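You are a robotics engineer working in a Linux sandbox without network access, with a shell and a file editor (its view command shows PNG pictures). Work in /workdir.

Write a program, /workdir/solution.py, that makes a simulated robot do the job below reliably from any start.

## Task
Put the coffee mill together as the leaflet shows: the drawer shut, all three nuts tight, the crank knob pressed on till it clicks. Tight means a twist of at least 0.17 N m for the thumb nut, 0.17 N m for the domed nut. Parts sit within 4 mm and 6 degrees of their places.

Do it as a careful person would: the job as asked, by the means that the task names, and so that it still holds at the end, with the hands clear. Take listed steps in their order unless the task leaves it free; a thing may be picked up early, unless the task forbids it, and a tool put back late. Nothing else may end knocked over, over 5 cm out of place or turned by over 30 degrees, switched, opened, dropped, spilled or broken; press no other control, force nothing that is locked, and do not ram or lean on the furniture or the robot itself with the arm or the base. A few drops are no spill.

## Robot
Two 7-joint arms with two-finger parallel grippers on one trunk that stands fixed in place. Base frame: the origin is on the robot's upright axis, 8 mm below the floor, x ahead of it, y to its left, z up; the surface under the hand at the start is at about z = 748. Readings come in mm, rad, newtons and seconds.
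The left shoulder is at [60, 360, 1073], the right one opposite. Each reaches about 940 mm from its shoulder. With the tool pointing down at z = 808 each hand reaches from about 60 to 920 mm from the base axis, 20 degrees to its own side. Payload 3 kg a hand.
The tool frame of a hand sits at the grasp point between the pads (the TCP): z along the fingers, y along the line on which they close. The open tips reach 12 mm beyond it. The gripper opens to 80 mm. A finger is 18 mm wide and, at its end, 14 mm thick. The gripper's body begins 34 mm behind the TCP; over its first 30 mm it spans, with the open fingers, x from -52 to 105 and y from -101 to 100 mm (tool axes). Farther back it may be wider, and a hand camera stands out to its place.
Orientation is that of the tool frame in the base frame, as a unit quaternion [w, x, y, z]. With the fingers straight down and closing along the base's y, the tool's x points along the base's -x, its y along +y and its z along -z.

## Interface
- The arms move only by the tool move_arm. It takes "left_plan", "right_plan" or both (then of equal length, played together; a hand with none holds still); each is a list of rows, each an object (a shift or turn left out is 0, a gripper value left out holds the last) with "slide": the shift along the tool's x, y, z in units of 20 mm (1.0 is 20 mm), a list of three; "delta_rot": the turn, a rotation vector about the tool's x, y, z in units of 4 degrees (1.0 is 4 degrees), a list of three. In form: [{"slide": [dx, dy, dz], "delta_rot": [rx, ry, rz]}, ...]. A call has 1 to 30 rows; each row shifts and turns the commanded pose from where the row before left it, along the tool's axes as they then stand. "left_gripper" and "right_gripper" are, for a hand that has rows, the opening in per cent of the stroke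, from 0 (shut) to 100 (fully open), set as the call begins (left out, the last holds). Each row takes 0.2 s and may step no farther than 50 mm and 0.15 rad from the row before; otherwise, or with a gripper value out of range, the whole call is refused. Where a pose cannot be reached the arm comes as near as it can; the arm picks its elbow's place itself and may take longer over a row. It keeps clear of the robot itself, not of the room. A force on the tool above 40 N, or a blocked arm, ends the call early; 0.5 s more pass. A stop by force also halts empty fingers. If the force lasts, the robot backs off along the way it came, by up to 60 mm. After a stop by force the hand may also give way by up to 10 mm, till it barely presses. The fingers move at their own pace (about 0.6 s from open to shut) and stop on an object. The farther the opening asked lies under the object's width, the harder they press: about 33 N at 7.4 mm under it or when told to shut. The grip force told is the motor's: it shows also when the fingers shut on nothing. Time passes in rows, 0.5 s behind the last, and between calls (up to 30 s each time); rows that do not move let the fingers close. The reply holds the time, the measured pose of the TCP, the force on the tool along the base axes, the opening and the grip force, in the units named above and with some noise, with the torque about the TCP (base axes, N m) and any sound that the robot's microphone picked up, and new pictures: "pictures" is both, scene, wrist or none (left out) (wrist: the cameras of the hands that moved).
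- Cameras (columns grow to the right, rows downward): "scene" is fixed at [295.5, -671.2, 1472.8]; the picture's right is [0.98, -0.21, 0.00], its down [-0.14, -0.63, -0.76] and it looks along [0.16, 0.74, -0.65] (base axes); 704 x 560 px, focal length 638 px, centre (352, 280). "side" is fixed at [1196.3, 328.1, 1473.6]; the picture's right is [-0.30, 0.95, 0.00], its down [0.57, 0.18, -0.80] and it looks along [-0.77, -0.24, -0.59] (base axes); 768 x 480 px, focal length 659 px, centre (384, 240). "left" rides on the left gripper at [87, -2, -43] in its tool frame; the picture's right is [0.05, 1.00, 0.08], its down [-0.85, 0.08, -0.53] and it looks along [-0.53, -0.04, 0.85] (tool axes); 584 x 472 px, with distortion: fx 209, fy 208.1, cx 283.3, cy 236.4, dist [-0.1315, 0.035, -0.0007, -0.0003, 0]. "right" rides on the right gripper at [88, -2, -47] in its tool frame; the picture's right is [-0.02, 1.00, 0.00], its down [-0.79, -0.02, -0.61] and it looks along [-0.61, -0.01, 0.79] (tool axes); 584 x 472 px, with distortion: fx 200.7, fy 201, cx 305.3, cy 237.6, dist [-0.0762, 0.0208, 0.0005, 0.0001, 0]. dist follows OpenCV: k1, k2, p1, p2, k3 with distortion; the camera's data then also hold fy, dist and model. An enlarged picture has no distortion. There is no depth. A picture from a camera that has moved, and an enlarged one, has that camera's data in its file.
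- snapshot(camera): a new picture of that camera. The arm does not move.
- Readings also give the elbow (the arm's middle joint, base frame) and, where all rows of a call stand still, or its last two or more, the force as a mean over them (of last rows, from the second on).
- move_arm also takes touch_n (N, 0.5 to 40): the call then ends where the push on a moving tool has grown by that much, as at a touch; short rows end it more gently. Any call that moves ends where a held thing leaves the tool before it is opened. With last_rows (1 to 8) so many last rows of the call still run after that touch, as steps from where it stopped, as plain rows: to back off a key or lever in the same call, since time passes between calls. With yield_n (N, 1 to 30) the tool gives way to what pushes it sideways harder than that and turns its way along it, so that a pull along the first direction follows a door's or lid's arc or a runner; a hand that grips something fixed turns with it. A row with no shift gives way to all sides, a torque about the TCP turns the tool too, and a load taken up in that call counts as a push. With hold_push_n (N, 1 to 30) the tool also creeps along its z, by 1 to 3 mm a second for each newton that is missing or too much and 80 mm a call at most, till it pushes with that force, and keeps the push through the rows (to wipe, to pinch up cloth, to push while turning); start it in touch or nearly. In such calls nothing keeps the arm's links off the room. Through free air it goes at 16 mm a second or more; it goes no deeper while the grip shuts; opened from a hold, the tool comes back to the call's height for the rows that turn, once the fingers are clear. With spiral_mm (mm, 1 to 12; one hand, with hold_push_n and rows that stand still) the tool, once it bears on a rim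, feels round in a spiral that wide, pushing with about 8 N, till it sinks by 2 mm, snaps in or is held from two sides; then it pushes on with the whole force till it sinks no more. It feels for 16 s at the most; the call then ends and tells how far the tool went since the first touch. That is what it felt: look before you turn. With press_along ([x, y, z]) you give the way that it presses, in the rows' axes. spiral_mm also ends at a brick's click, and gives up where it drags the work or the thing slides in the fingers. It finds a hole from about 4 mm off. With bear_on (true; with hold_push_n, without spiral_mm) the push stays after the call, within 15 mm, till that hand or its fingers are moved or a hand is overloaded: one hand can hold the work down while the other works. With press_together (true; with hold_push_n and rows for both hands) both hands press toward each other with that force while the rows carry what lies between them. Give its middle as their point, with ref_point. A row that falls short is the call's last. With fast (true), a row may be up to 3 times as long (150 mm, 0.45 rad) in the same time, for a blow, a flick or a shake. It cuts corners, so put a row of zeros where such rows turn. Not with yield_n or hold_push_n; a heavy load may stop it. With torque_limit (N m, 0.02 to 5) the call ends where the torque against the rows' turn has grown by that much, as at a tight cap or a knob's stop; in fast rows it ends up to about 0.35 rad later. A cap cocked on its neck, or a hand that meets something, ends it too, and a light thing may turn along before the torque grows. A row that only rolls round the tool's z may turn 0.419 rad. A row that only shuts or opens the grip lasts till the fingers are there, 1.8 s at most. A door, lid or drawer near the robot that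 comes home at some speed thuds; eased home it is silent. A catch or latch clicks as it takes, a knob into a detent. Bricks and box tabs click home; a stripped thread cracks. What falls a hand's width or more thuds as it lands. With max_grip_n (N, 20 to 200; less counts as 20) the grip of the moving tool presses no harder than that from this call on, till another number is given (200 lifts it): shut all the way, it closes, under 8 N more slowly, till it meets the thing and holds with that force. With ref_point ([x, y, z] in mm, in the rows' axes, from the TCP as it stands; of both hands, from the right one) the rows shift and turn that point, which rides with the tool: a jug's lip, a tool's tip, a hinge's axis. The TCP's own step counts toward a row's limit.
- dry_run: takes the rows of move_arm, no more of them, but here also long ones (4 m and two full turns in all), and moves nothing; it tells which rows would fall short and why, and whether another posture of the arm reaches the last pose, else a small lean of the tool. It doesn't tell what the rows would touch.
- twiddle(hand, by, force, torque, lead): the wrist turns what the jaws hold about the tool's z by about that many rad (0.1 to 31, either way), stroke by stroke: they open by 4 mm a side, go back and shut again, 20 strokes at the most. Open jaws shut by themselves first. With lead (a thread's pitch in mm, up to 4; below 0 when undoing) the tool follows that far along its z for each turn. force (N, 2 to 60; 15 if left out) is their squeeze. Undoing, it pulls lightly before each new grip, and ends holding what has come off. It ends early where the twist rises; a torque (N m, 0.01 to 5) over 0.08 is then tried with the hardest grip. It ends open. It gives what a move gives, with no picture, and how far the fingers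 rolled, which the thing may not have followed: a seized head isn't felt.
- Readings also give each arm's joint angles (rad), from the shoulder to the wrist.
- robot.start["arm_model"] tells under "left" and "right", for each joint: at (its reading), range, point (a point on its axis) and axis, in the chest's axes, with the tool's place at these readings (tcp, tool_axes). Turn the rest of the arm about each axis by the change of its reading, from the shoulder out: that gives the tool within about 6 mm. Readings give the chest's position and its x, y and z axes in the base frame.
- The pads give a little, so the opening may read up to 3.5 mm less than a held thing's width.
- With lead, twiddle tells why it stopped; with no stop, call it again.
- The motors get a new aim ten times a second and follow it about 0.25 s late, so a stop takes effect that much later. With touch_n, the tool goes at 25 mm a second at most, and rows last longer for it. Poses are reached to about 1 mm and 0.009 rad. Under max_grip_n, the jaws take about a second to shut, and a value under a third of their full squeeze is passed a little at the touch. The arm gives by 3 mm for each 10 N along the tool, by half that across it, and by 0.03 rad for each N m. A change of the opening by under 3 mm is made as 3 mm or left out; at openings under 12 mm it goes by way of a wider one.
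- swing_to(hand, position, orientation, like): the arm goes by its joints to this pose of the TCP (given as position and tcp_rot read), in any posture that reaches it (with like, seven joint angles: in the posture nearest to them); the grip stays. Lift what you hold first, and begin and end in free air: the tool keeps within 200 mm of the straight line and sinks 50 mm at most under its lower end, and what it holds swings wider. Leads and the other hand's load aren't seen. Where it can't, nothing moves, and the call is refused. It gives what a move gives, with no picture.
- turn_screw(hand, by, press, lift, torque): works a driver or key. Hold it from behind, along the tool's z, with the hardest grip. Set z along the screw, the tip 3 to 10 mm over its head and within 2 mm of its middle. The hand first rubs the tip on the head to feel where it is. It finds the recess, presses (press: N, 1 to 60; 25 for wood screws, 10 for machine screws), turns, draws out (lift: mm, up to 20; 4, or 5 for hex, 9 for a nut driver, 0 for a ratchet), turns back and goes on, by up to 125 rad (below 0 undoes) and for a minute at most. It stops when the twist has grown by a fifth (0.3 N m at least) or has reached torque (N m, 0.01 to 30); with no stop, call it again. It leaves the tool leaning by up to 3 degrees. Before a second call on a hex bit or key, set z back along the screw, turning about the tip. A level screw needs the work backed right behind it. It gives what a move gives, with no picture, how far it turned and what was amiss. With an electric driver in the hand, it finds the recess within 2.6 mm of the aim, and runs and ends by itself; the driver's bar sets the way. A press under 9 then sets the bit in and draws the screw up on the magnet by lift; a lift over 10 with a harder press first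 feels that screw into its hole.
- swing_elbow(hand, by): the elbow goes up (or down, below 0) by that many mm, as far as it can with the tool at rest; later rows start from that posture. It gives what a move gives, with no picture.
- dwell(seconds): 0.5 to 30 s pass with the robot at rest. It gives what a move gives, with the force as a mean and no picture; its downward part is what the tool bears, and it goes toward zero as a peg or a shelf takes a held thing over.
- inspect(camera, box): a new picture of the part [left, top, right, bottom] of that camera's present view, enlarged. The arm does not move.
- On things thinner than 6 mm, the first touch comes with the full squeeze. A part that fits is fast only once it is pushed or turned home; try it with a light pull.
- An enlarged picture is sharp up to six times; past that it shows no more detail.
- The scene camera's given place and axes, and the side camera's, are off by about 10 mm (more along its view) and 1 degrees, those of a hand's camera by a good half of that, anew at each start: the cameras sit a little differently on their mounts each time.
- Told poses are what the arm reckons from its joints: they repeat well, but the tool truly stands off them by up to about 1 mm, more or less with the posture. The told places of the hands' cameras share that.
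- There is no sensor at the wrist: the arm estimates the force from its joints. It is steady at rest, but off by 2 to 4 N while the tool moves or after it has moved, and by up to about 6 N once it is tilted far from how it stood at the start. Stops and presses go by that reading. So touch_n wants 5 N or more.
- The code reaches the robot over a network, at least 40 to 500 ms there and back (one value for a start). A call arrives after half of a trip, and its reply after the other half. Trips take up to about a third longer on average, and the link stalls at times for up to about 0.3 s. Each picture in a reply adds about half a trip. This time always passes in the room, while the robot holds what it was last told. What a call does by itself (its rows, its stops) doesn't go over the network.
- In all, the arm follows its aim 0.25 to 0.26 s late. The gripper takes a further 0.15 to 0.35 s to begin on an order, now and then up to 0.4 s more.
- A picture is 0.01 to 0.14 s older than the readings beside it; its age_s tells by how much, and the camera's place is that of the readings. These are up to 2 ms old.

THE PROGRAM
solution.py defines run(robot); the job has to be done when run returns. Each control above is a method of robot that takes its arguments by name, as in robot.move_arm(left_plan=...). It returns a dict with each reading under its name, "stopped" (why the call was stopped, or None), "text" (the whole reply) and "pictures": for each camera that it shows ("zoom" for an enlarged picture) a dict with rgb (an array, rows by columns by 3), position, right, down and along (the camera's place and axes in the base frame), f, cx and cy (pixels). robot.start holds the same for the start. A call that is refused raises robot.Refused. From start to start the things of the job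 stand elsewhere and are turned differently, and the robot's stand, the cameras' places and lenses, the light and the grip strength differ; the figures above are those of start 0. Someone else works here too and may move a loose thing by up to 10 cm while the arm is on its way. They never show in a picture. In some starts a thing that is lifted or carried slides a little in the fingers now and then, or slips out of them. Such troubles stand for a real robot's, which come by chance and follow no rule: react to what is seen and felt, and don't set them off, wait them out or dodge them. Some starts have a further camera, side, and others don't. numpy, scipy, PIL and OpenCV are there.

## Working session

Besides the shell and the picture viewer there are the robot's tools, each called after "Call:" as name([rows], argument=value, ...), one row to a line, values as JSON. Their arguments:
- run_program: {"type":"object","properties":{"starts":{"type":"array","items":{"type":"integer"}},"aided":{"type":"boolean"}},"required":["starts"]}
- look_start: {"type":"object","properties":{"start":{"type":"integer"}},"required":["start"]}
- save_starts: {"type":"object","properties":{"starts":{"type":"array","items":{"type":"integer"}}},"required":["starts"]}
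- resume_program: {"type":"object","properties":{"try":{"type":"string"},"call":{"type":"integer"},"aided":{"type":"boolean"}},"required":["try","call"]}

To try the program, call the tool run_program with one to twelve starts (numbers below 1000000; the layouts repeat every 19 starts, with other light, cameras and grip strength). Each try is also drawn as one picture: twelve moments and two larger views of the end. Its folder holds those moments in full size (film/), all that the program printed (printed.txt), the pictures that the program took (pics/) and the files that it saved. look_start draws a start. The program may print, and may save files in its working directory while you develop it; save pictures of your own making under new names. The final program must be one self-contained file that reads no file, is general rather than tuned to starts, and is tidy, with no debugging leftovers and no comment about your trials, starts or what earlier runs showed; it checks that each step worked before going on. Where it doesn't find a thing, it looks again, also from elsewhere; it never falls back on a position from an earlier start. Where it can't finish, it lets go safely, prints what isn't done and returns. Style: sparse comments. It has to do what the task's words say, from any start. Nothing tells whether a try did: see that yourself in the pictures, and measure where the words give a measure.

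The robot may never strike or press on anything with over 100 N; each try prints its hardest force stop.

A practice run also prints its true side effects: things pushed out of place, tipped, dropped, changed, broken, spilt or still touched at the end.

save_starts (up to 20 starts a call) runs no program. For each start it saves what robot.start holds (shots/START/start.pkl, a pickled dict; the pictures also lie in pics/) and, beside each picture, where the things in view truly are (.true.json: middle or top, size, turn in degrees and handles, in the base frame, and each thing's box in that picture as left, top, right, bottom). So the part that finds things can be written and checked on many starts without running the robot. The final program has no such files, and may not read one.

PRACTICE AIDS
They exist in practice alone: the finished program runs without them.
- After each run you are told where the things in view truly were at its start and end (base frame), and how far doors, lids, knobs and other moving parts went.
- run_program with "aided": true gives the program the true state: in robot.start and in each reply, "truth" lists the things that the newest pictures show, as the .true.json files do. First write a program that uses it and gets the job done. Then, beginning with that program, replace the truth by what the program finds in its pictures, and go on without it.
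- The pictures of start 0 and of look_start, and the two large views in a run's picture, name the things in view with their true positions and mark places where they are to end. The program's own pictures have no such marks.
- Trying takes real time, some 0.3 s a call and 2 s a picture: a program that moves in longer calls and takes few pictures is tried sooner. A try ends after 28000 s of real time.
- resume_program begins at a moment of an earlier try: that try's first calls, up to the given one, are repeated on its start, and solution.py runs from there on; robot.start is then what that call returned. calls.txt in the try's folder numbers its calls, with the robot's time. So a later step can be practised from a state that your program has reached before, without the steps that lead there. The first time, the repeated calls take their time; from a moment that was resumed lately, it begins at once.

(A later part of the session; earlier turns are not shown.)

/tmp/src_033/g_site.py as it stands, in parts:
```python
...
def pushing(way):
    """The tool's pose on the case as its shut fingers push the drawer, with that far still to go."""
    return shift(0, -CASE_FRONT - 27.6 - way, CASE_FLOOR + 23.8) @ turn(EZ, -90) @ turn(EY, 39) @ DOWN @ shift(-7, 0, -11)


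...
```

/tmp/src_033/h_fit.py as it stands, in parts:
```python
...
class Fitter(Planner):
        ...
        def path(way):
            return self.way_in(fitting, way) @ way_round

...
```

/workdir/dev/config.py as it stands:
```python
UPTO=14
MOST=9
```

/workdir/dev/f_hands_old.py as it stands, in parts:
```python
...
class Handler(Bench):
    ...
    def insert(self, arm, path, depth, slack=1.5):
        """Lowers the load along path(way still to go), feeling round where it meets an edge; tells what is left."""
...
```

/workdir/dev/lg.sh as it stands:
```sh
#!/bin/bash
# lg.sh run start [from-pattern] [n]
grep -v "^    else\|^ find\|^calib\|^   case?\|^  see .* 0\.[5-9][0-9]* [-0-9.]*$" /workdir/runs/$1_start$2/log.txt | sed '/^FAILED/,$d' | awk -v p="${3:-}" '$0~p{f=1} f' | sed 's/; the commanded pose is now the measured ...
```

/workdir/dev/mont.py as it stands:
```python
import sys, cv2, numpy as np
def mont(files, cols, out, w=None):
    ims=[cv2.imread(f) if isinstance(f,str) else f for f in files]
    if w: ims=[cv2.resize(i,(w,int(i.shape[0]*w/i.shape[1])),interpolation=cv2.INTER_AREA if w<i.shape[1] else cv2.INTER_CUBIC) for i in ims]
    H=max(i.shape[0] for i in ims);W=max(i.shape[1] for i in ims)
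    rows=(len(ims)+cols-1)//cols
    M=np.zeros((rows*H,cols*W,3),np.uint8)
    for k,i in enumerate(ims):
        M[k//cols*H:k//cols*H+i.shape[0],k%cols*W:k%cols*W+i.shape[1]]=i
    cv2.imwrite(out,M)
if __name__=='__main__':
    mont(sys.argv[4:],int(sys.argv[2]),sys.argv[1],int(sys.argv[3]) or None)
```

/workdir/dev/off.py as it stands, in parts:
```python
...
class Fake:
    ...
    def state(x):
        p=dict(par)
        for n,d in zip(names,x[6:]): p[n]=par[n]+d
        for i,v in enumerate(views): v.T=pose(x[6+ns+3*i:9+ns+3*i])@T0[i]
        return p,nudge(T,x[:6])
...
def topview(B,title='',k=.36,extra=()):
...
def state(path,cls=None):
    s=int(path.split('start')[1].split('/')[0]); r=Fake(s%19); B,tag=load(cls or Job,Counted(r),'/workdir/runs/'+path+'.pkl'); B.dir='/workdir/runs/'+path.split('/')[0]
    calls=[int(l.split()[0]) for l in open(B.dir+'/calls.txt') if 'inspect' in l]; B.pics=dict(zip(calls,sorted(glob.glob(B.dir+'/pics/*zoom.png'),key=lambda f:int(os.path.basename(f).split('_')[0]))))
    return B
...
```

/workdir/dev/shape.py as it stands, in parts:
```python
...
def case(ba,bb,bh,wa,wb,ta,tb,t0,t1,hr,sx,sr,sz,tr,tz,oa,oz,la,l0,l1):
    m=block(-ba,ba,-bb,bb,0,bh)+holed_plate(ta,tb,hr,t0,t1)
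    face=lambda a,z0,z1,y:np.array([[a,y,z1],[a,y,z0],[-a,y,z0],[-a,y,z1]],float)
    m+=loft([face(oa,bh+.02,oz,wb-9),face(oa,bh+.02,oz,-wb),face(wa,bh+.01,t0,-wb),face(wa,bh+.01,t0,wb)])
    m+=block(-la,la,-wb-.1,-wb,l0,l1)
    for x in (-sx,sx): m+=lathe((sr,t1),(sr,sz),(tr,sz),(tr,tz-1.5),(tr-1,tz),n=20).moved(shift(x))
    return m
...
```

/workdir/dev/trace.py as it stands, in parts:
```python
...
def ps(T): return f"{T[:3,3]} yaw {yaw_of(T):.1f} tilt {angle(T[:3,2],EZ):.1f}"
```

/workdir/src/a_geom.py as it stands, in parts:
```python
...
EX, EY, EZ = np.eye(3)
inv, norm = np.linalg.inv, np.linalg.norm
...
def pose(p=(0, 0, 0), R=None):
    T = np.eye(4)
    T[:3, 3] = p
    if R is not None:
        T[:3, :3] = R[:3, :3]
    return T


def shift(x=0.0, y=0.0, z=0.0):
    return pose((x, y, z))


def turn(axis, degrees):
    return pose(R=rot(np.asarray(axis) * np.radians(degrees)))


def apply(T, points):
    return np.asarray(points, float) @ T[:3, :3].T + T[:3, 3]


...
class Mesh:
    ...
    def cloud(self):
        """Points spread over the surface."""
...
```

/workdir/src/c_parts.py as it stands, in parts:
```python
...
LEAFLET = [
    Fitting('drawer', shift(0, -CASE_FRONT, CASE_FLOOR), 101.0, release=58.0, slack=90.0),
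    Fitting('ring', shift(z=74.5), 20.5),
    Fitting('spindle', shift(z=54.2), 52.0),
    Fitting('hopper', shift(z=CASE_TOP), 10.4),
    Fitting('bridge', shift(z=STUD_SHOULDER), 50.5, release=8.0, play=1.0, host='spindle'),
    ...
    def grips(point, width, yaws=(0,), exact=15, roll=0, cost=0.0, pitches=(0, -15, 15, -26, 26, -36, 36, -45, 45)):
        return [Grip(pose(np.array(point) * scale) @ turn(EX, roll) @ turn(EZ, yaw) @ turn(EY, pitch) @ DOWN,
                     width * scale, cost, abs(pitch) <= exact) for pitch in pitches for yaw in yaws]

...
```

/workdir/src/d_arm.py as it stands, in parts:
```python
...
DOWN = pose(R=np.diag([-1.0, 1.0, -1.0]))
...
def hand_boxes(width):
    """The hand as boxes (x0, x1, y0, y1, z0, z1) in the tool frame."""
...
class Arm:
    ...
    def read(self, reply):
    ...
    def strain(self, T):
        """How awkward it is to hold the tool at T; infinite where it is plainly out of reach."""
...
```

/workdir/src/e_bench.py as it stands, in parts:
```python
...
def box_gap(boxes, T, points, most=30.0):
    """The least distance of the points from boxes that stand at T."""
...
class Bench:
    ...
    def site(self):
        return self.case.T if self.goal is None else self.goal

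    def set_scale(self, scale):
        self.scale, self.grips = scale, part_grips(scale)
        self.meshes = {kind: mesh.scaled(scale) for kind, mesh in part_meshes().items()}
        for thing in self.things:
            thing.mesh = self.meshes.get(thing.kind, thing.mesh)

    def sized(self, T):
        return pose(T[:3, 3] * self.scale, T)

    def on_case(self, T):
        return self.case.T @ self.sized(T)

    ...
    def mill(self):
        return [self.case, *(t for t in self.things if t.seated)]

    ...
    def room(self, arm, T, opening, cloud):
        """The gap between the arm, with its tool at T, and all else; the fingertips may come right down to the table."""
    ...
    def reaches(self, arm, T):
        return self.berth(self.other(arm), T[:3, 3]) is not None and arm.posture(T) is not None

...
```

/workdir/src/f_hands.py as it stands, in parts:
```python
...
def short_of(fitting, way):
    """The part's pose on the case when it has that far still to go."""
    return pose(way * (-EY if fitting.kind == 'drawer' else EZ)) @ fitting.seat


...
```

```bash
cd /workdir; cat src/d_arm.py; cat dev/off.py; cat dev/l2.sh
```

```text
# ---------------------------------------------------------------- arms

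DOWN = pose(R=np.diag([-1.0, 1.0, -1.0]))
TIP, SPAN = 12.0, 712.0
STILL = {'slide': [0.0, 0.0, 0.0]}
WRIST_BOX = np.array([[-70, 88, -120, 120, -70, 62]])
FOREARM_BOX = np.array([[-300, 0, -120, 120, -58, 58]])


class Trouble(Exception):
    """A step did not work; the things named with it may no longer be where they were."""

    def __init__(self, message, *things):
        super().__init__(message)
        self.things = things


def hand_boxes(width):
    """The hand as boxes (x0, x1, y0, y1, z0, z1) in the tool frame."""
    w = width / 2
    finger = np.array([[-5.5, 5.5, w, w + 13.8, 9, TIP], [-8.8, 8.8, w, w + 14.2, -5, 9.5],
                       [-9.5, 9.5, w + 7, w + 22, -12, -5], [-10, 10, w + 12, w + 29, -19, -12],
                       [-10.5, 10.5, w + 15, w + 36, -35, -19]])
    other = finger[:, [0, 1, 3, 2, 4, 5]] * [1, 1, -1, -1, 1, 1]
    body = [[-21, 21, -102, 102, -56, -34], [-27, 27, -103, 103, -76, -56], [-33, 33, -112, 112, -130, -76],
            [-53, -20, -19, 19, -90, -36], [70, 110, -20, 18, -82, -38], [30, 80, -9, 7, -104, -62],
            [-62, 62, -85, 85, -165, -110], [-55, 55, -55, 55, -260, -165]]
    return np.vstack([finger, other, body])


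def pads_mesh(width):
    def face(y):
        half = np.array([[5.4, y, 12.25], [7.7, y, 10.9], [8.77, y, 8.5], [8.77, y, -5.2]])
        return np.vstack([half, half[::-1] * [-1, 1, 1]])

    pad = loft([face(width / 2), face(width / 2 + 9.45)])
    return pad + pad.moved(turn(EZ, 180))


def hand_mesh(width):
    """What the hand hides from its own camera, with a little to spare."""
    w = width / 2 - 0.25
    finger = (loft([oblong(-11, 11, w + 9, w + 42, -36), oblong(-11, 11, w + 10, w + 39, -24),
                    oblong(-9.5, 9.5, w + 7, w + 17, -5)]) + block(-9.2, 9.2, w, w + 15, -5.8, 11))
    return finger + finger.moved(turn(EZ, 180)) + block(-19, 22, -104, 104, -100, -32.5)


def tool_pose(p, yaw, lean=(0.0, 0.0, 0.0)):
    return pose(p, rot(lean)) @ turn(EZ, yaw) @ DOWN


def lean_and_yaw(T):
    down = -T[:3, 2]
    lean = unit(np.cross(EZ, down)) * np.radians(angle(EZ, down))
    return lean, yaw_of(pose(R=rot(-lean)) @ T @ DOWN)


def drawn_back(T, way):
    """The tool's pose moved upward in the plane of the pads."""
    return pose(way * unit(EZ - T[2, 1] * T[:3, 1])) @ T


def between(A, B, step, step_turn=0.13):
    """Poses along the straight way from A (left out) to B."""
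    d, r = B[:3, 3] - A[:3, 3], rotvec(B[:3, :3] @ A[:3, :3].T)
    n = int(max(1, np.ceil(norm(d) / step), np.ceil(norm(r) / step_turn)))
    return [pose(A[:3, 3] + d * t, rot(r * t) @ A[:3, :3]) for t in np.arange(1, n + 1) / n]


class Arm:
    def __init__(self, robot, side):
        self.robot, self.side = robot, side
        self.sign = 1 if side == 'left' else -1
        model = robot.start['arm_model'][side]
        self.chest = pose(robot.start['chest position'], np.array(robot.start['chest axes']).T)
        self.q_at, self.limits = np.array(model['at']), np.array(model['range'])
        self.pivots, self.axes = np.array(model['point']), unit(np.array(model['axis']))
        self.tool_at = pose(model['tcp'], np.array(model['tool_axes']).T)
        self.shoulder = apply(self.chest, self.pivots[0])
        # what the told poses are off by: in base axes, in the tool's and in the camera's
        self.drift = self.offset = self.mount = np.eye(4)
        self.read(robot.start)
        self.aim = self.T
        self.lens = robot.start['pictures'].get(side) or robot.snapshot(camera=side)['pictures'][side]
        self.bracket = inv(self.T) @ camera_pose(self.lens)
        self.load = self.grip = self.hold = self.bias = None

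    def read(self, reply):
        w, x, y, z = reply[self.side + '_tcp_rot']
        self.told = pose(reply[self.side + '_position'], Rotation.from_quat([x, y, z, w]).as_matrix())
        self.q = np.array(reply[self.side + '_joint angles'])
        self.elbow = np.array(reply[self.side + '_elbow'])
        self.force = np.array(reply[self.side + '_ft_force'])
        self.torque = np.array(reply[self.side + '_torque'])
        self.width = reply[self.side + '_grip_width']
        self.squeeze = reply[self.side + '_finger_force']
        self.stopped, self.text = reply['stopped'], reply['text']
        trace_reply(self, reply)  #DEV

    @property
    def T(self):
        return self.drift @ self.told @ self.offset

    @property
    def camera(self):
        """The camera's pose in the tool frame."""
        return inv(self.offset) @ self.bracket @ self.mount

    def chain(self, q):
        T, pivots, axes = self.chest, [], []
        for pivot, axis, a in zip(self.pivots, self.axes, q - self.q_at):
            pivots.append(apply(T, pivot))
            axes.append(T[:3, :3] @ axis)
            R = rot(axis * a)
            T = T @ pose(pivot - R @ pivot, R)
        return T @ self.tool_at, np.array(pivots), np.array(axes)

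    def bearing(self, p):
        return np.degrees(np.arctan2(p[1] - self.shoulder[1], p[0] - self.shoulder[0]))

    def easy_yaw(self, p):
        """The hand's yaw at p with the last joint in the middle of its range."""
        return self.bearing(p) + self.sign * np.degrees(self.limits[6].mean())

    def twist(self, T):
        return wrap(lean_and_yaw(T)[1] - self.easy_yaw(apply(T, [0, 0, -200])))

    def wrist(self, T):
        """The wrist's frame with the tool at T: x toward the hand, z as the tool's."""
        flange, z = apply(T, [0, 0, -207]), T[:3, 2]
        y = unit(np.cross(z, (flange - self.shoulder) * [1, 1, 0]))
        return pose(flange, np.c_[np.cross(y, z), y, z]) @ shift(-88)

    def bulk(self, T, opening):
        """The hand, the wrist and the forearm, as (boxes, pose)."""
        wrist = self.wrist(T)
        back = self.shoulder - wrist[:3, 3]
        bend = np.arccos(np.clip((393 ** 2 + back @ back - 327 ** 2) / (2 * 393 * norm(back)), -1, 1))
        rise = 90 - angle(back, EZ) + np.degrees(bend)
        forearm = pose(wrist[:3, 3]) @ turn(EZ, self.bearing(wrist[:3, 3])) @ turn(EY, rise)
        return [(hand_boxes(opening), T), (WRIST_BOX, wrist), (FOREARM_BOX, forearm)]

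    def strain(self, T):
        """How awkward it is to hold the tool at T; infinite where it is plainly out of reach."""
        flange = apply(T, [0, 0, -207]) - self.shoulder
        ahead = flange * [1, 1, 0]
        wrist = flange - 88 * unit(ahead - (ahead @ T[:3, 2]) * T[:3, 2])
        span, twist, lean = norm(wrist), abs(self.twist(T)), angle(-T[:3, 2], EZ)
        if not 235 < span < SPAN or norm(wrist[:2]) < 200 or twist > 140 or lean > 53:
            return np.inf
        return (twist / 100) ** 4 + ((span - 460) / 215) ** 8 + lean / 8

    def drawn_in(self, T, spare=5.0):
        """T moved level toward the shoulder as far as the arm needs to reach it."""
        wrist = self.wrist(T)[:3, 3] - self.shoulder
        excess = norm(wrist[:2]) - np.sqrt(max((SPAN - spare) ** 2 - wrist[2] ** 2, 0))
        return pose(-max(excess, 0) * unit(wrist * [1, 1, 0])) @ T

    def posture(self, T):
        """Joint angles, elbow up and well inside their ranges, that reach T; None if there are none."""
        q = np.array([-self.sign * np.radians(self.bearing(T[:3, 3])), 0.4, 0, 1.9, 0, 0.85,
                      self.limits[6].mean() + self.sign * np.radians(self.twist(T))])
        ease = np.array([1, 1, 0.25, 1, 1, 1, 1])
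        for _ in range(25):
            at, pivots, axes = self.chain(q)
            error = np.r_[(T[:3, 3] - at[:3, 3]) / 300, cv2.Rodrigues(T[:3, :3] @ at[:3, :3].T)[0].ravel()]
            if norm(error) < 3e-3:
                spare = np.minimum(q - self.limits[:, 0], self.limits[:, 1] - q)
                return q if (spare > [0.15, 0.1, 0.15, 0.12, 0.2, 0.2, 0.3]).all() and q[3] > 0.65 else None
            J = np.vstack([np.cross(axes, at[:3, 3] - pivots).T / 300, axes.T]) * ease
            step = ease * (J.T @ np.linalg.solve(J @ J.T + 2e-3 * np.eye(6), error))
            q = q + step * min(1.0, 0.5 / np.abs(step).max())
        return None

    def arc(self, A, B, step):
        """Poses from A to B that go round the arm's column and keep the last joint inside its range."""
        def state(T):
            yaw = self.easy_yaw(apply(T, [0, 0, -200])) + self.twist(T)
            return np.r_[self.bearing(T[:3, 3]), norm((T[:3, 3] - self.shoulder)[:2]), T[2, 3], yaw, lean_and_yaw(T)[0]]

        a, b = state(A), state(B)
        way = np.hypot(norm((b - a)[1:3]), np.radians(b[0] - a[0]) * max(a[1], b[1]))
        n = int(max(way / step, (abs(b[3] - a[3]) + np.degrees(norm((b - a)[4:]))) / 7.5)) + 1
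        column = shift(*self.shoulder[:2])
        return [tool_pose(apply(column @ turn(EZ, s[0]), [s[1], 0, s[2]]), s[3], s[4:])
                for s in np.linspace(a, b, n + 1)[1:]]

    def rows(self, rows, grip=None, **options):
        if grip is not None:
            options[self.side + '_gripper'] = float(np.clip(grip / 0.8, 0, 100))
        self.read(self.robot.move_arm(**{self.side + '_plan': rows}, **options))

    def follow(self, poses, rest=1, **options):
        """Moves through the poses; tells whether it got to the end without a stop."""
        rows = []
        for T in poses:
            step = self.offset @ inv(self.aim) @ T @ inv(self.offset)
            step[:3, 3] = step[:3, 3].round(1)  # the robot takes shifts in tenths of a millimetre
            rows.append({'slide': (step[:3, 3] / 20).tolist(), 'delta_rot': (np.degrees(rotvec(step)) / 4).tolist()})
            self.aim = pose((self.aim @ inv(self.offset) @ step @ self.offset)[:3, 3], T)
        rows += [STILL] * rest
        for k in range(0, len(rows), 30):
            self.rows(rows[k:k + 30], **options)
            if self.stopped or 'out of reach' in self.text:
                self.aim = self.T
                return False
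        return True

    def go(self, poses, **options):
        """Moves through free air."""
        if not self.follow(poses, **options) and (self.stopped or self.miss(poses[-1])[0] > 3):
            raise Trouble(f'the {self.side} arm stopped: {self.stopped or "out of reach"}')

    def move(self, T, step=30.0, **options):
        self.go(between(self.aim, T, step), **options)

    def miss(self, T):
        return norm(T[:3, 3] - self.T[:3, 3]), np.degrees(norm(rotvec(inv(T) @ self.T)))

    def home_in(self, T, within=0.35, point=(0, 0, 0), tries=4):
        """Small corrections in free air, till a point that rides with the tool is where T puts it."""
        for k in range(tries):
            error = apply(T, point) - apply(self.T, point)
            if norm(error * [1, 1, 0.5]) < within and self.miss(T)[1] < 0.6:
                break
            self.aim = pose(error * (0.3 if k else 0.0)) @ self.T
            self.move(T)

    def touch(self, T, force=8.0, step=1.0):
        """Moves toward T; tells whether it met something on the way."""
        return not self.follow(between(self.aim, T, step), touch_n=force)

    def fingers(self, width):
        self.rows([STILL] * 2, grip=width, max_grip_n=200)

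    def holds_load(self):
        return max(self.grip.width - 5, 0.4 * self.grip.width) < self.width < self.grip.width + 10

    def raise_elbow(self):
        aside = (self.elbow - self.shoulder) @ self.wrist(self.T)[:3, 1]
        if abs(aside) > 110:
            try:
                self.read(self.robot.swing_elbow(hand=self.side, by=250))
            except self.robot.Refused:
                return
            print('  elbow', self.side, round(aside), round((self.elbow - self.shoulder) @ self.wrist(self.T)[:3, 1]), self.q, self.miss(self.aim))  #DEV
            self.aim = self.T

    def tangled(self):
        return np.abs(self.q[[2, 4]]).max() > 2.0 or np.minimum(self.q - self.limits[:, 0], self.limits[:, 1] - self.q).min() < 0.06

    def swing(self, T):
        """Goes by the joints to T, into the usual posture."""
        told = inv(self.drift) @ T @ inv(self.offset)
        orientation = np.roll(Rotation.from_matrix(told[:3, :3]).as_quat(), 1)
        self.read(self.robot.swing_to(hand=self.side, position=told[:3, 3].tolist(), orientation=orientation.tolist(),
                                      like=self.posture(T).tolist()))
        self.aim = self.T

    def look(self, points):
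        """An enlarged picture from the hand's camera that takes in the points."""
        lens = self.lens
        size = np.array(lens['rgb'].shape[1::-1])
        X = apply(inv(self.T @ self.camera), points)
        X = np.c_[np.clip(X[:, :2] / np.maximum(X[:, 2:], 1.0), -1.6, 1.6), np.ones(len(X))]
        K = np.array([[lens['f'], 0, lens['cx']], [0, lens.get('fy', lens['f']), lens['cy']], [0, 0, 1]])
        pixels = cv2.projectPoints(X, np.zeros(3), np.zeros(3), K, np.array(lens.get('dist', [0.0] * 5), float))[0][:, 0]
        lo, hi = np.clip([pixels.min(0), pixels.max(0)], 0, size)
        half = size / 2 * np.clip(((hi - lo) / size).max(), 1 / 6, 1)
        middle = np.clip((lo + hi) / 2, half, size - half)
        box = [int(round(v)) for v in (*(middle - half), *(middle + half))]
        reply = self.robot.inspect(camera=self.side, box=box)
        trace_picture(self, reply)  #DEV
        return self.view(reply['pictures']['zoom'], self.told, self.width)

    def view(self, picture, told, width):
        view = View(picture, [(hand_mesh(width), self.drift @ told @ self.offset)])
        view.T, view.source = self.drift @ view.T @ self.mount, (picture, told, width)
        return view
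import glob,pickle,sys
for f in sorted(glob.glob('/workdir/src/*.py'))+['/workdir/dev/trace.py','/workdir/dev/exp2.py']: exec(compile(open(f).read(),f,'exec'))
TR['draw']=False
sys.path.insert(0,'/workdir/dev')
from mont import mont
class Fake:
    Refused=KeyError
    def __init__(s,n): s.start=pickle.load(open(f'/workdir/shots/{n}/start.pkl','rb'))
import json
def pic(f):
    d=json.load(open(f.rsplit('.',1)[0]+'.json')); d['rgb']=cv2.imread(f.rsplit('.',1)[0]+'.png')[...,::-1].copy(); return d
M0=pickle.load(open('/workdir/dev/case0.pkl','rb'))[2]
def shapefit(build,par,T,views,reaches,free=None,pprior=(1,1,.01,.01,.01,1),sprior=1.5,vprior=.1,others=()):
    names=[n for n in par if free is None or n in free]; ns=len(names); nv=len(views)
    x=np.zeros(6+ns+3*nv); prior=np.r_[pprior,[sprior]*ns,[vprior]*3*nv]; T0=[v.T for v in views]
    def state(x):
        p=dict(par)
        for n,d in zip(names,x[6:]): p[n]=par[n]+d
        for i,v in enumerate(views): v.T=pose(x[6+ns+3*i:9+ns+3*i])@T0[i]
        return p,nudge(T,x[:6])
    for reach in reaches:
        p,Tn=state(x); ms=[Match(build(**p),Tn,v,[*others,*v.blockers],reach) for v in views]
        def place(x):
            p,Tn=state(x); V=build(**p).V
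            return [a.across(a.view.project(apply(Tn,V[a.source[0][:,0]]*(1-a.source[1])+V[a.source[0][:,1]]*a.source[1]))) for a in ms]
        x=settle(ms,place,x,prior,[reach/2,reach/3.5])
    q=[round(float(a.pull(b,1.2)[1].mean()),2) for a,b in zip(ms,place(x))]
    p,Tn=state(x); print({k:round(float(v),2) for k,v in p.items()},ps(Tn),q)
    return p,Tn
def show(views,solids,cols=3,w=520,others=()): mont([np.ascontiguousarray(draw(v,solids,others)[::-1,::-1]) for v in views],cols,'/workdir/v/a.png',w)
def survey(s):
    d=sorted(glob.glob(f'/workdir/runs/*_start{s}/survey.pkl'))[-1]; LOG,TRU,start=pickle.load(open(d,'rb'))
    fs=sorted(glob.glob(d.replace('survey.pkl','pics/*zoom.png'))); assert len(fs)==len(LOG)
    class R: pass
    r=R(); r.start=start
    T={(t['name'],tuple(t['centre'])):t for l in TRU.values() for t in l}
    return r,[(*l,pic(f)) for l,f in zip(LOG,fs)],list(T.values())
ALL=[*range(19),25]

KIND={'mill case':'case','grounds drawer':'drawer','burr ring':'ring','burr spindle':'spindle','bean hopper':'hopper','bridge bar':'bridge','half lid':'lid','spacer sleeve':'sleeve','crank arm':'crank','crank knob':'knob','parts rest':'rest','spindle holder':'holder'}
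def truths(s,TRU):
    import layouts
    out=[]
    for t in TRU+sum((layouts.things(k) for k in (s,s%19,s%19+19)),[]):
        k='leaflet' if 'leaf' in t['name'] else KIND.get(t['name'],t['name'])
        if not any(o['kind']==k and norm(np.subtract(o['centre'],t['centre'])[:2])<12 for o in out): out.append({**t,'kind':k})
    return out
def staged(s,cls=None,cal=True):
    r,L,TRU=survey(s); B=(cls or Survey)(r); AR={a.side:a for a in B.arms}
    if cal:
        T,sc,E=pickle.load(open(f'/workdir/dev/cal_{s}.pkl','rb')); B.set_scale(sc); B.case=Thing('case',B.meshes['case'],T); B.things=[B.case]; B.table=T[2,3]
        for a,e in zip(B.arms,E): a.drift,a.offset,a.mount=e
    V=[(l[0],AR[l[1]],AR[l[1]].view(l[4],l[2],l[3])) for l in L]; S=[v for v in V if v[0]=='scan']
    return B,V,[(S[k][1],[v[2] for v in S[k:k+6]]) for k in range(0,len(S),6)],truths(s,TRU)
def world(s,cls):
    r=Fake(s); B=cls(r)
    T,sc,E=pickle.load(open(f'/workdir/dev/cal_{s}.pkl','rb')); B.set_scale(sc); B.table=T[2,3]
    B.things=[Thing(k,B.meshes[k] if m is None else Mesh(*m),T) for k,m,T in pickle.load(open(f'/workdir/dev/world_{s}.pkl','rb'))]; B.case=B.things[0]
    return B
def topview(B,title='',k=.36,extra=()):
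    im=np.full((int(780*k),int(1250*k),3),255,np.uint8); px=lambda P:np.c_[(730-P[:,1])*k,(1000-P[:,0])*k].astype(np.int32)
    for a in B.arms:
        for r in (400,700): cv2.circle(im,tuple(px(a.shoulder[None])[0].tolist()),int(r*k),(230,230,230))
    for t in B.things:
        cv2.polylines(im,[cv2.convexHull(px(apply(t.T,t.mesh.V)))],True,(0,0,0)); cv2.putText(im,t.kind[:2],tuple((px(t.middle[None])[0]+[-7,3]).tolist()),0,.35,(255,0,0))
    cv2.polylines(im,[px(apply(B.case.T,oblong(-48,48,-195,-66,0)))],True,(0,0,255))
    for P,c in extra: cv2.polylines(im,[px(P)],True,c)
    cv2.putText(im,title,(5,16),0,.5,(0,0,200),1); cv2.rectangle(im,(0,0),im.shape[1::-1],0)
    return im
def state(path,cls=None):
    s=int(path.split('start')[1].split('/')[0]); r=Fake(s%19); B,tag=load(cls or Job,Counted(r),'/workdir/runs/'+path+'.pkl'); B.dir='/workdir/runs/'+path.split('/')[0]
    calls=[int(l.split()[0]) for l in open(B.dir+'/calls.txt') if 'inspect' in l]; B.pics=dict(zip(calls,sorted(glob.glob(B.dir+'/pics/*zoom.png'),key=lambda f:int(os.path.basename(f).split('_')[0]))))
    return B
def viewat(B,n,side,width):
    a=B.arms[side=='right']; p=pic(B.pics[n]); return a.view(p,camera_pose(p)@inv(a.bracket),width)
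#!/bin/bash
# terse log: l2.sh run start from n
/workdir/dev/lg.sh $1 $2 "$3" 2000 | grep -v "^  mill.* 0\.[5-9][0-9]*$\|bias\|stroke [0-9]* .*False\|elbow\|out of reach, appr\|^== saved\|^  width\|torque grew" | cut -c1-${5:-150} | head -${4:-50}
```

```bash
cd /workdir; cat > /tmp/a.py <<'E'
exec(open('/workdir/dev/off.py').read())
ims=[]
for p in ('034_start26/state_133','034_start28/state_136'):
    B=state(p); site=B.case.T; cloud=B.cloud(*B.mill())
    print(p,ps(site))
    for arm in B.arms:
        for way,z in ((80,30),(72,0),(0,0)):
            T=shift(z=z)@site@B.sized(pushing(way))
            print(arm.side,way,round(arm.strain(T),1),B.reaches(arm,T),round(B.room(arm,T,0,cloud),1),[(t.kind,round(B.room(arm,T,0,t.cloud()),1)) for t in B.things if t not in B.mill() and B.room(arm,T,0,t.cloud())<8])
    ims.append(topview(B,p))
mont(ims,2,'/workdir/v/a.png',450)
E
python3 /tmp/a.py; dev/l2.sh 034 26 site 30;  dev/l2.sh 034 28 site 30
```

```text
034_start26/state_133 [616.82  47.86 734.63] yaw 160.9 tilt 0.0
left 80 6.8 True 0.0 [('spindle', np.float64(0.0))]
left 72 6.9 True 0.0 [('spindle', np.float64(0.0))]
left 0 7.3 True 5.5 [('spindle', np.float64(5.5))]
right 80 inf False 10.3 []
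right 72 inf False 3.6 [('spindle', np.float64(3.6))]
right 0 inf False 30.0 []
034_start28/state_136 [619.51   3.98 749.93] yaw -47.2 tilt 0.0
left 80 4.9 True 30.0 []
left 72 4.9 True 26.9 []
left 0 4.9 True 0.0 [('spindle', np.float64(0.0))]
right 80 inf False 30.0 []
right 72 inf False 26.9 []
right 0 inf False 6.8 [('spindle', np.float64(6.8))]
site 1.3 [615.97  47.07 734.29] yaw 160.9 tilt 0.0 from [615.97  67.07 734.29] yaw 160.9 tilt 0.0
take case left 1.1 lean 0 open 14 t=141 n=72
  set down [-1.39 -0.82  1.56] yaw 0.1 tilt 0.6
take drawer left 5.5 lean 15 open 14 t=190 n=97
  inhand [-0.26 -0.12  0.84] yaw 0.1 tilt 0.1 0.63 3.4 vs grip [ 0.4  0.26 -0.37] yaw -0.1 tilt 0.3
  inhand [-0.61 -0.6  0.23] yaw 0.2 tilt 0.2 0.65 3.4 vs grip [ 1.17  0.94 -0.86] yaw -0.2 tilt 0.4
  drawer in -1.9 [ 0.4  1.2 -0.3]
  inhand [-0.16  1.43 -0.7 ] yaw 0.1 tilt 2.7 0.63 3.4 vs grip [ 1.78  1.08 -1.19] yaw -0.3 tilt 3.0
  drawer in 11.1 [-0.5  0.6 -2.3]
  over drawer [  -0.88 -110.94  9.12] yaw -0.9 tilt 3.9 [0.65, 0.34] T: d[-1.12  0.59  0.96] yaw -1 tilt 4
 mounted drawer [54.15  2.61  3.9 ] t=252 n=133
there is no room to push the drawer; trying again
!! TROUBLE t=252 n=133 shut
there is no room to push the drawer; trying again
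!! TROUBLE t=258 n=136 shut
there is no room to push the drawer; trying again
!! TROUBLE t=263 n=139 shut
there is no room to push the drawer; trying again
!! TROUBLE t=268 n=142 shut
there is no room to push the drawer; trying again
!! TROUBLE t=273 n=145 shut
there is no room to push the drawer; trying again
!! TROUBLE t=278 n=148 shut
there is no room to push the drawer; trying again
!! TROUBLE t=281 n=150 shut
there is no room to push the drawer; trying again
!! TROUBLE t=283 n=152 shut
there is no room to push the drawer; trying again
!! TROUBLE t=285 n=154 shut
site 1.5 [619.54  4.2  750.24] yaw -47.6 tilt 0.0 from [639.54 -15.8  750.24] yaw -47.6 tilt 0.0
take case left 1.1 lean 0 open 14 t=119 n=71
  set down [0.17 0.5  0.35] yaw 0.1 tilt 0.3
take drawer right 3.8 lean 15 open 14 t=161 n=96
  inhand [-0.34 -0.33  0.47] yaw -0.2 tilt 0.2 0.59 3.2 vs grip [ 0.11  0.47 -0.71] yaw 0.0 tilt 0.3
  inhand [-0.22 -0.21  0.01] yaw 0.1 tilt 0.3 0.6 3.2 vs grip [ 0.58  0.75 -0.93] yaw -0.1 tilt 0.4
  drawer in -1.2 [-1.3  1.4 -1. ]
  inhand [ 0.06  0.75 -0.43] yaw 0.2 tilt 1.6 0.59 3.2 vs grip [ 1.15  0.91 -0.99] yaw -0.3 tilt 1.8
  drawer in 10.7 [-1.2  0.3 -1.7]
  over drawer [  -0.99 -113.58  8.67] yaw -0.5 tilt 4.8 [0.58, 0.29] T: d[ 0.3  -0.24  0.01] yaw -1 tilt 4
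 mounted drawer [55.63  3.3  4.84] t=223 n=136
there is no room to push the drawer; trying again
!! TROUBLE t=223 n=136 shut
there is no room to push the drawer; trying again
!! TROUBLE t=228 n=139 shut
there is no room to push the drawer; trying again
!! TROUBLE t=233 n=142 shut
there is no room to push the drawer; trying again
!! TROUBLE t=237 n=145 shut
there is no room to push the drawer; trying again
!! TROUBLE t=242 n=148 shut
there is no room to push the drawer; trying again
!! TROUBLE t=246 n=151 shut
there is no room to push the drawer; trying again
!! TROUBLE t=248 n=153 shut
there is no room to push the drawer; trying again
!! TROUBLE t=250 n=155 shut
there is no room to push the drawer; trying again
!! TROUBLE t=252 n=157 shut
```

View /workdir/v/a.png

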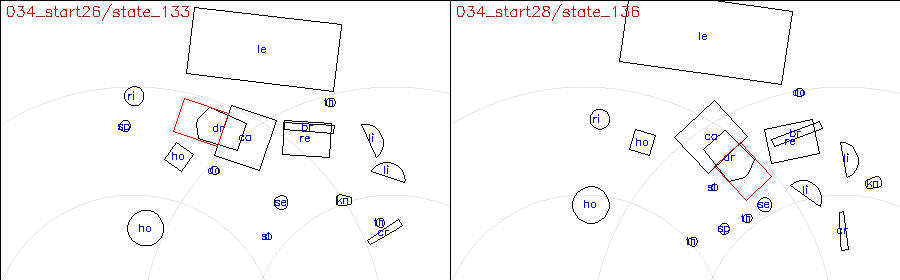

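```bash
cd /workdir; cat > /tmp/a.py <<'E'
exec(open('/workdir/dev/off.py').read())
for p in ('034_start26/state_133','034_start28/state_136'):
    B=state(p)
    for t in B.things:
        if t.kind in('spindle','holder','ring','hopper'): print(t.kind,ps(t.T),apply(inv(B.case.T),t.T[:3,3]))
E
python3 /tmp/a.py; ls runs/034_start26 runs/034_start26/film | head -60 | tr '\n' ' '; grep -i "spindle" runs/034_start26/log.txt | head -5
```

```text
hopper [366.1  325.34 734.24] yaw 1.3 tilt 0.0 [ 327.69 -180.21   -0.4 ]
ring [732.25 357.23 734.54] yaw 1.5 tilt 0.0 [  -7.89 -330.11   -0.09]
holder [564.59 233.17 734.72] yaw 54.1 tilt 0.0 [ 109.97 -158.03    0.08]
spindle [649.72 382.79 734.28] yaw 71.8 tilt 0.0 [  78.46 -327.27   -0.35]
hopper [430.57 338.33 749.76] yaw -0.8 tilt 0.0 [-373.76   88.25   -0.17]
ring [668.64 313.85 750.21] yaw 0.8 tilt 0.0 [-194.17  246.43    0.28]
holder [603.6  195.6  773.38] yaw -106.4 tilt 180.0 [-151.5   118.4    23.45]
spindle [364.08 -31.22 750.21] yaw 91.0 tilt 0.0 [-147.55 -211.45    0.28]
runs/034_start26: calls.txt film film.png fit log.txt pics printed.txt solution.py state_133.pkl state_136.pkl state_139.pkl state_142.pkl state_145.pkl state_148.pkl state_150.pkl state_152.pkl state_154.pkl state_72.pkl state_97.pkl  runs/034_start26/film: 00_0s.png 01_13s.png 02_33s.png 03_48s.png 04_63s.png 05_108s.png 06_155s.png 07_173s.png 08_194s.png 09_217s.png 10_257s.png 11_286s.png  find spindle [([650.0, 383.0], 0.59)]
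```

```bash
cd /workdir; python3 - <<'E'
import sys; sys.path.insert(0,'dev')
from mont import mont
import cv2
mont([cv2.imread(f) for f in ['runs/034_start26/film/00_0s.png','runs/034_start28/film/00_0s.png']],2,'v/a.png',700)
E
head -40 runs/034_start28/log.txt | cut -c1-170; head -c 1500 runs/034_start28/printed.txt
```

```text
   case? 0.72 0.57 [635.41 -12.53]
   case? 0.67 0.39 [650.88  -9.52]
   case? 0.79 0.55 [636.2  -16.35]
   case? 0.7 0.54 [636.04 -16.26]
   case? 0.44 0.24 [244.71 304.27]
   case? 0.43 0.29 [253.72 292.62]
   > 38.5 left left hand out of reach, approached as far as the arm can: row 1
  elbow left -146 -22 [ 0.1  -0.77 -0.07  2.57 -0.06  1.35  0.06] (np.float64(2.4042026869960806), np.float64(0.4131639514332787))
calib 1.7921205053434588 [ 2.96  3.53 -0.3   0.67  0.15 -1.   -0.06 -0.1   0.05  0.    0.  ] [ 0.15 -3.31  1.73  0.23 -0.53  0.6   0.06  0.1  -0.05  0.    0.  ] [0.68 0.7
calib 1.8416633377712297 [ 4.98  3.68 -0.87  0.74 -0.46 -0.61  0.04 -0.    0.09 -0.12  0.92] [ 0.83 -3.06  1.38  0.28 -0.77  0.91 -0.04  0.   -0.09  0.01 -0.07] [0.65 0.7
leaflet 0.51 [899.8   19.31 895.25]
 find drawer [([452.0, 111.0], 0.57), ([483.0, 199.0], 0.45), ([586.0, -167.0], 0.29)]
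 find hopper [([431.0, 338.0], 0.57)]
 find bridge [([628.0, -233.0], 0.61), ([811.0, 50.0], 0.35), ([600.0, -62.0], 0.28)]
 find rest [([607.0, -220.0], 0.49)]
 find crank [([315.0, -359.0], 0.36), ([402.0, -357.0], 0.28)]
  see crank [ 316.26 -365.86  750.24] yaw 5.0 tilt 0.0 0.66 0.0
 find lid [([554.0, -353.0], 0.63), ([446.0, -251.0], 0.59)]
 find lid [([446.0, -251.0], 0.59)]
 find ring [([669.0, 314.0], 0.5), ([568.0, -6.0], 0.33)]
 find holder [([604.0, 196.0], 0.54)]
 find spindle [([364.0, -31.0], 0.52)]
 find setting ring [([429.0, -145.0], 0.47)]
  see setting ring [ 430.96 -143.87  750.35] yaw 48.3 tilt 0.0 0.59 0.0
 find knob [([485.0, -428.0], 0.62), ([329.0, 58.0], 0.37), ([491.0, -462.0], 0.33)]
 find sleeve [([479.0, -4.0], 0.6), ([244.0, 136.0], 0.32), ([660.0, -246.0], 0.31)]
 find domed nut [([741.0, -242.0], 0.5), ([328.0, 56.0], 0.44), ([396.0, -96.0], 0.41)]
  see domed nut [ 741.94 -240.57  750.28] yaw -2.0 tilt 0.0 0.66 -0.39
 find thumb nut [([328.0, 55.0], 0.63), ([393.0, -97.0], 0.57), ([480.0, -5.0], 0.3)]
 find thumb nut [([393.0, -97.0], 0.57), ([480.0, -5.0], 0.3), ([738.0, -240.0], 0.29)]
front 1.94 [  42.56 -215.51  293.78]
== saved 71 survey t=119 n=71
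site 1.5 [619.54   4.2  750.24] yaw -47.6 tilt 0.0 from [639.54 -15.8  750.24] yaw -47.6 tilt 0.0
take case left 1.1 lean 0 open 14 t=119 n=71
  see case [640.65 -15.78 750.23] yaw -47.6 tilt 0.0 0.67 0.0
  see case [640.29 -15.56 750.22] yaw -47.7 tilt 0.0 0.69 0.0
  width 41.8 42.1 42.7 z 0.5
  set down [0.17 0.5  0.35] yaw 0.1 tilt 0.3
  mill [1.7  1.64 0.05] yaw 0.1 tilt 0.0 0.68
== saved 96 (14, None) t=161 n=96
```

View /workdir/v/a.png

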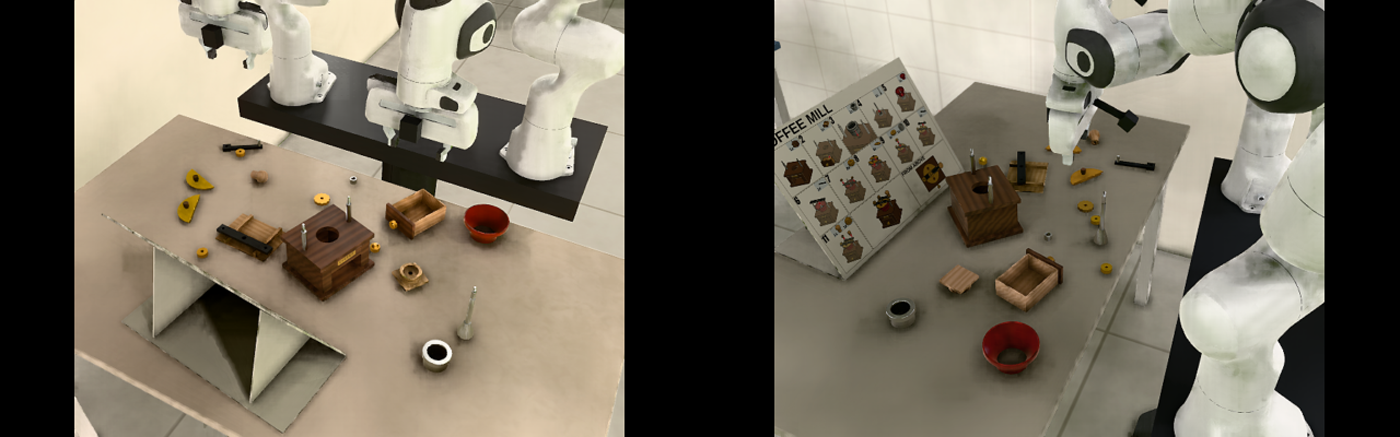

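```bash
cd /workdir; cat dev/trace.py dev/exp2.py; dev/l2.sh 034 22 site 24; cat > /tmp/a.py <<'E'
exec(open('/workdir/dev/off.py').read())
B=state('034_start26/state_97'); arm=B.arms[0]
for g in B.grips['drawer']:
    if g.exact:
        print([(w,round(B.room(arm,B.on_case(short_of(LEAFLET[0],w))@g.G,17.5,B.case.cloud()),1)) for w in (58,50,46,42,40,38,36)])
E
python3 /tmp/a.py
```

```text
import pickle, os, time
TR = dict(n=0, truth={}, pics=[], draw=True)
np.set_printoptions(precision=2, suppress=True, linewidth=200)
def draw(view, solids, others=(), gam=0.6, cols=((255, 0, 0), (0, 200, 0), (255, 0, 255), (0, 0, 255)), im=None):
    if im is None: im = np.ascontiguousarray((255 * (view.rgb[..., ::-1] / 255.) ** gam).astype(np.uint8))
    for i, (m, T) in enumerate(solids):
        P, _ = outline(m, T, view, list(others) + view.blockers, spacing=4, most=2000)
        for u in view.project(apply(T, P)): cv2.circle(im, tuple((u * 16).round().astype(int)), 9, cols[i % len(cols)], -1, cv2.LINE_AA, 4)
    return im
def trace_fit(mesh, T0, T, views, others, q):
    if not TR['draw']: return
    os.makedirs('fit', exist_ok=True)
    for v in views[-1:]:
        im = np.ascontiguousarray(draw(v, [(mesh, T)], others)[::-1, ::-1]); TR['n'] += 1
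        cv2.putText(im, f"{TR['n']} q{q:.2f} {T[:3,3]-T0[:3,3]} {np.degrees(rotvec(T[:3,:3]@T0[:3,:3].T))}", (4, 16), 0, .5, (0, 0, 255), 1, cv2.LINE_AA)
        cv2.imwrite(f"fit/{getattr(TR.get('robot'),'n',0):04d}_{TR['n']%100:02d}.jpg", im)
def now(): return f"t={TR.get('t',0):.0f} n={getattr(TR.get('robot'),'n',0)}"
def trace_reply(arm, r):
    TR['t'] = r['t']
    extra = [l for l in r['text'].split('\n') if l and not l.startswith(('left_', 'right_', 'chest', 't:', 'truth', 'stops so far', 'left joints allow', 'right joints allow')) and 'changed by as much as was asked' not in l]
    if extra: print('   >', r['t'], arm.side, ' | '.join(extra)[:400])
def trace_picture(arm, r):
    for t in r.get('truth') or []: TR['truth'].setdefault(t['name'], []).append(t)
    TR['last'] = r.get('truth')
def ps(T): return f"{T[:3,3]} yaw {yaw_of(T):.1f} tilt {angle(T[:3,2],EZ):.1f}"

import traceback, json, io
class Counted:
    def __init__(s,r,n=0): s.r=r; s.n=n; s.start=r.start; s.Refused=r.Refused; TR['robot']=s
    def __getattr__(s,k):
        f=getattr(s.r,k)
        def g(**a):
            s.n+=1; return f(**a)
        return g
def save(B,tag=''):
    ix=lambda t: None if t is None else B.things.index(t)
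    if isinstance(tag,tuple): tag=(tag[0],ix(tag[1]))
    pickle.dump(dict(things=[(t.kind,None if t.kind in B.meshes else (t.mesh.V,t.mesh.F),t.T,t.seated) for t in B.things],table=B.table,scale=B.scale,ground=B.ground,roomy=B.roomy,
      arms=[dict(drift=a.drift,offset=a.offset,mount=a.mount,hold=a.hold,bias=a.bias,lens=a.lens,bracket=a.bracket,load=ix(a.load),grip=a.load and next((k for k,g in enumerate(B.grips[a.load.kind]) if g is a.grip),tuple(a.grip))) for a in B.arms],
      middle=B.middle,model=B.robot.start['arm_model'],n=B.robot.n,tag=tag),open(f'state_{B.robot.n}.pkl','wb'))
    print('== saved',B.robot.n,tag,now())
def load(cls,robot,path):
    S=pickle.load(open(path,'rb')); robot.start['arm_model']=S['model']; robot.n=S['n']
    robot.start['pictures']={k:a['lens'] for k,a in zip(('left','right'),S['arms'])}
    B=cls(robot); B.table=S['table']; B.set_scale(S['scale']); B.ground=S['ground']; B.roomy=S.get('roomy',True); B.middle=S['middle']
    for k,m,T,se in S['things']:
        t=Thing(k,B.meshes[k] if m is None else Mesh(*m),T); t.seated=se; B.things.append(t)
    B.case=B.part('case')
    for a,d in zip(B.arms,S['arms']):
        a.__dict__.update(d); a.aim=a.T
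        if a.load is not None: a.load=B.things[a.load]; a.grip=Grip(*a.grip) if isinstance(a.grip,tuple) else B.grips[a.load.kind][a.grip]
    return B,S['tag']
NAME={'case':'mill case','drawer':'grounds drawer','ring':'burr ring','spindle':'burr spindle','hopper':'bean hopper','bridge':'bridge bar','lid':'half lid','sleeve':'spacer sleeve','crank':'crank arm','knob':'crank knob'}
def true(k,B=None,thing=None):
    L=[t for t in TR.get('last') or [] if t['name']==NAME.get(k,k)]
    if not L: return ''
    if thing is None: return f"T:{k[:3]} yaw {L[0]['yaw']:.0f}"
    t=min(L,key=lambda t:norm(t['centre']-thing.middle)); return f"T: d{t['centre']-thing.middle} yaw {wrap(t['yaw']-yaw_of(B.case.T)):.0f} tilt {t['tilt']}"
def on_trouble(B,e):
    tb=traceback.extract_tb(e.__traceback__); print('!! TROUBLE',now(),'>'.join(f.name for f in tb[1:]))
    TR['troubles']=TR.get('troubles',0)+1
    if B.ground is not None: save(B,(14-len(B.mill())+1,None))
    if TR['troubles']>=TR.get('most',6): raise SystemError('too many troubles')
def run(robot):
    global print
    import builtins; LOG=open('log.txt','w'); print=lambda *a: builtins.print(*a,file=LOG,flush=True)
    robot=Counted(robot); C={}; exec(open('/workdir/dev/config.py').read(),C); TR['most']=C.get('MOST',6); TR['draw']=C.get('DRAW',True)
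    try:
        if robot.start['t']>0: B,tag=load(Job,robot,'/workdir/runs/'+C['RES']+'.pkl')
        else:
            B=Job(robot); TR['draw']=False; B.insist(B.survey); tag='survey'; save(B,tag); TR['draw']=C.get('DRAW',True)
        if tag=='survey' and C.get('EXEC'): tag=(14,None)
        if tag=='survey': B.insist(B.make_room); tag=(14,None); save(B,tag)
        undone=LEAFLET[14-tag[0]:C.get('UPTO',14)]
        if tag[1] is not None:
            real=B.mount
            def once(f): B.mount=real; return B.things[tag[1]]
            B.mount=once
        if C.get('EXEC'): exec(open('/workdir/dev/steps.py').read(),{**globals(),**locals()})
        else: B.assemble(undone); B.withdraw(); print('DONE',now())
    except (Exception) as e: print('FAILED',now(),traceback.format_exc()[-900:])
site 2.4 [479.99 365.82 732.08] yaw -42.3 tilt 0.0 from [459.99 325.82 732.08] yaw 77.7 tilt 0.0
take case left 5.5 lean 0 open 14 t=129 n=72
  set down [-1.18  0.28  2.71] yaw -0.2 tilt 0.6
carry drawer to [456.  15.42 732.08] yaw 0.0 tilt 0.0
take drawer left 1.3 lean 0 open 14 t=190 n=100
  inhand [-0.18  0.39  0.06] yaw -0.4 tilt 0.2 0.58 3.4 vs grip [-0.23  0.12 -0.54] yaw 0.0 tilt 0.3
  set down [1.44 0.26 0.71] yaw 0.1 tilt 0.2
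take drawer right 2.9 lean 15 open 14 t=234 n=119
  see drawer [454.39  17.39 732.1 ] yaw -0.2 tilt 0.0 0.48 0.0
  inhand [1.05 0.21 0.07] yaw -0.5 tilt 0.6 0.58 3.4 vs grip [-0.12 -1.44 -0.32] yaw 0.3 tilt 1.0
  inhand [-0.43  0.14  0.22] yaw -0.0 tilt 0.3 0.6 3.4 vs grip [-0.42 -0.8  -0.65] yaw 0.2 tilt 0.7
  mill [ 0.07  0.53 -0.22] yaw -0.3 tilt 0.0 0.43
  drawer in -1.4 [-0.3 -0.1 -0.3]
  inhand [-0.08  0.87 -0.27] yaw -0.1 tilt 1.9 0.6 3.4 vs grip [ 0.03 -0.72 -1.08] yaw 0.3 tilt 2.6
  mill [-1.28  3.11 -0.16] yaw 0.2 tilt 0.0 0.45
  drawer in -0.9 [ 0.8 -1.2  0.6]
  inhand [ 0.15  1.59 -0.89] yaw 0.0 tilt 2.6 0.58 3.4 vs grip [ 0.33 -0.83 -1.04] yaw 0.2 tilt 5.2
  mill [-0.18  1.71 -0.1 ] yaw -0.5 tilt 0.0 0.47
  drawer in 0.2 [ 0.7 -1.1 -1.5]
  inhand [-0.  1.42 -0.3 ] yaw -0.0 tilt 1.8 0.59 3.4 vs grip [ 0.25 -0.85 -1.27] yaw 0.3 tilt 7.0
the drawer did not go in; trying again
!! TROUBLE t=295 n=164 mount>put_on
  inhand [ 0.15  0.8  -0.2 ] yaw 0.1 tilt 1.5 0.57 3.4 vs grip [ 0.41 -0.89 -1.6 ] yaw 0.1 tilt 8.5
  inhand [-0.34 -0.41 -0.33] yaw 0.0 tilt 0.4 0.6 3.4 vs grip [ 0.58 -0.52 -1.19] yaw 0.1 tilt 8.1
[(58, np.float64(4.9)), (50, np.float64(2.9)), (46, np.float64(1.8)), (42, np.float64(0.8)), (40, np.float64(0.3)), (38, np.float64(0.0)), (36, np.float64(0.0))]
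[(58, np.float64(4.9)), (50, np.float64(2.9)), (46, np.float64(1.8)), (42, np.float64(0.8)), (40, np.float64(0.3)), (38, np.float64(0.0)), (36, np.float64(0.0))]
```

```bash
cd /workdir; cat > /tmp/a.py <<'E'
exec(open('/workdir/dev/off.py').read())
B=state('034_start26/state_97'); arm=B.arms[0]
for sc in (0.96,1.05):
  B.set_scale(sc)
  for pitch,z in ((15,42),(22,42),(26,41),(26,39.5),(30,39.5)):
    G=pose(np.array((37.57,18,z))*sc)@turn(EZ,90)@turn(EY,-pitch)@DOWN
    print(sc,pitch,z,[(w,round(float(B.room(arm,B.on_case(short_of(LEAFLET[0],w))@G,17.5,B.case.cloud())),1)) for w in (58,46,42,38,34,30)], 'table',round(float(B.room(arm,shift(500,100,B.table)@G,17.5,np.zeros((0,3)))),1),'self',box_gap(hand_boxes(17.5),G,B.meshes['drawer'].cloud()))
E
python3 /tmp/a.py
```

```text
0.96 15 42 [(58, 6.1), (46, 3.1), (42, 2.1), (38, 1.2), (34, 0.0), (30, 0.0)] table 30.0 self 6.839599999999997
0.96 22 42 [(58, 11.5), (46, 7.2), (42, 5.7), (38, 4.3), (34, 2.8), (30, 0.0)] table 30.0 self 6.224765705481813
0.96 26 41 [(58, 13.8), (46, 8.8), (42, 7.1), (38, 5.4), (34, 3.4), (30, 0.1)] table 25.3 self 5.2985566627084
0.96 26 39.5 [(58, 12.5), (46, 7.5), (42, 5.8), (38, 4.1), (34, 2.4), (30, 0.0)] table 23.9 self 4.651587896155655
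0.96 30 39.5 [(58, 15.9), (46, 10.2), (42, 8.3), (38, 6.3), (34, 3.0), (30, 0.0)] table 15.8 self 3.6122466229577355
1.05 15 42 [(58, 3.3), (46, 0.1), (42, 0.0), (38, 0.0), (34, 0.0), (30, 0.0)] table 30.0 self 6.660499999999999
1.05 22 42 [(58, 9.2), (46, 4.4), (42, 2.9), (38, 1.3), (34, 0.0), (30, 0.0)] table 30.0 self 6.660499999999999
1.05 26 41 [(58, 11.8), (46, 6.2), (42, 4.4), (38, 2.5), (34, 0.7), (30, 0.0)] table 29.0 self 6.660499999999999
1.05 26 39.5 [(58, 10.3), (46, 4.8), (42, 3.0), (38, 1.1), (34, 0.0), (30, 0.0)] table 27.4 self 5.611541370994591
1.05 30 39.5 [(58, 14.1), (46, 7.8), (42, 5.7), (38, 3.6), (34, 1.5), (30, 0.0)] table 19.4 self 4.700557279785939
```

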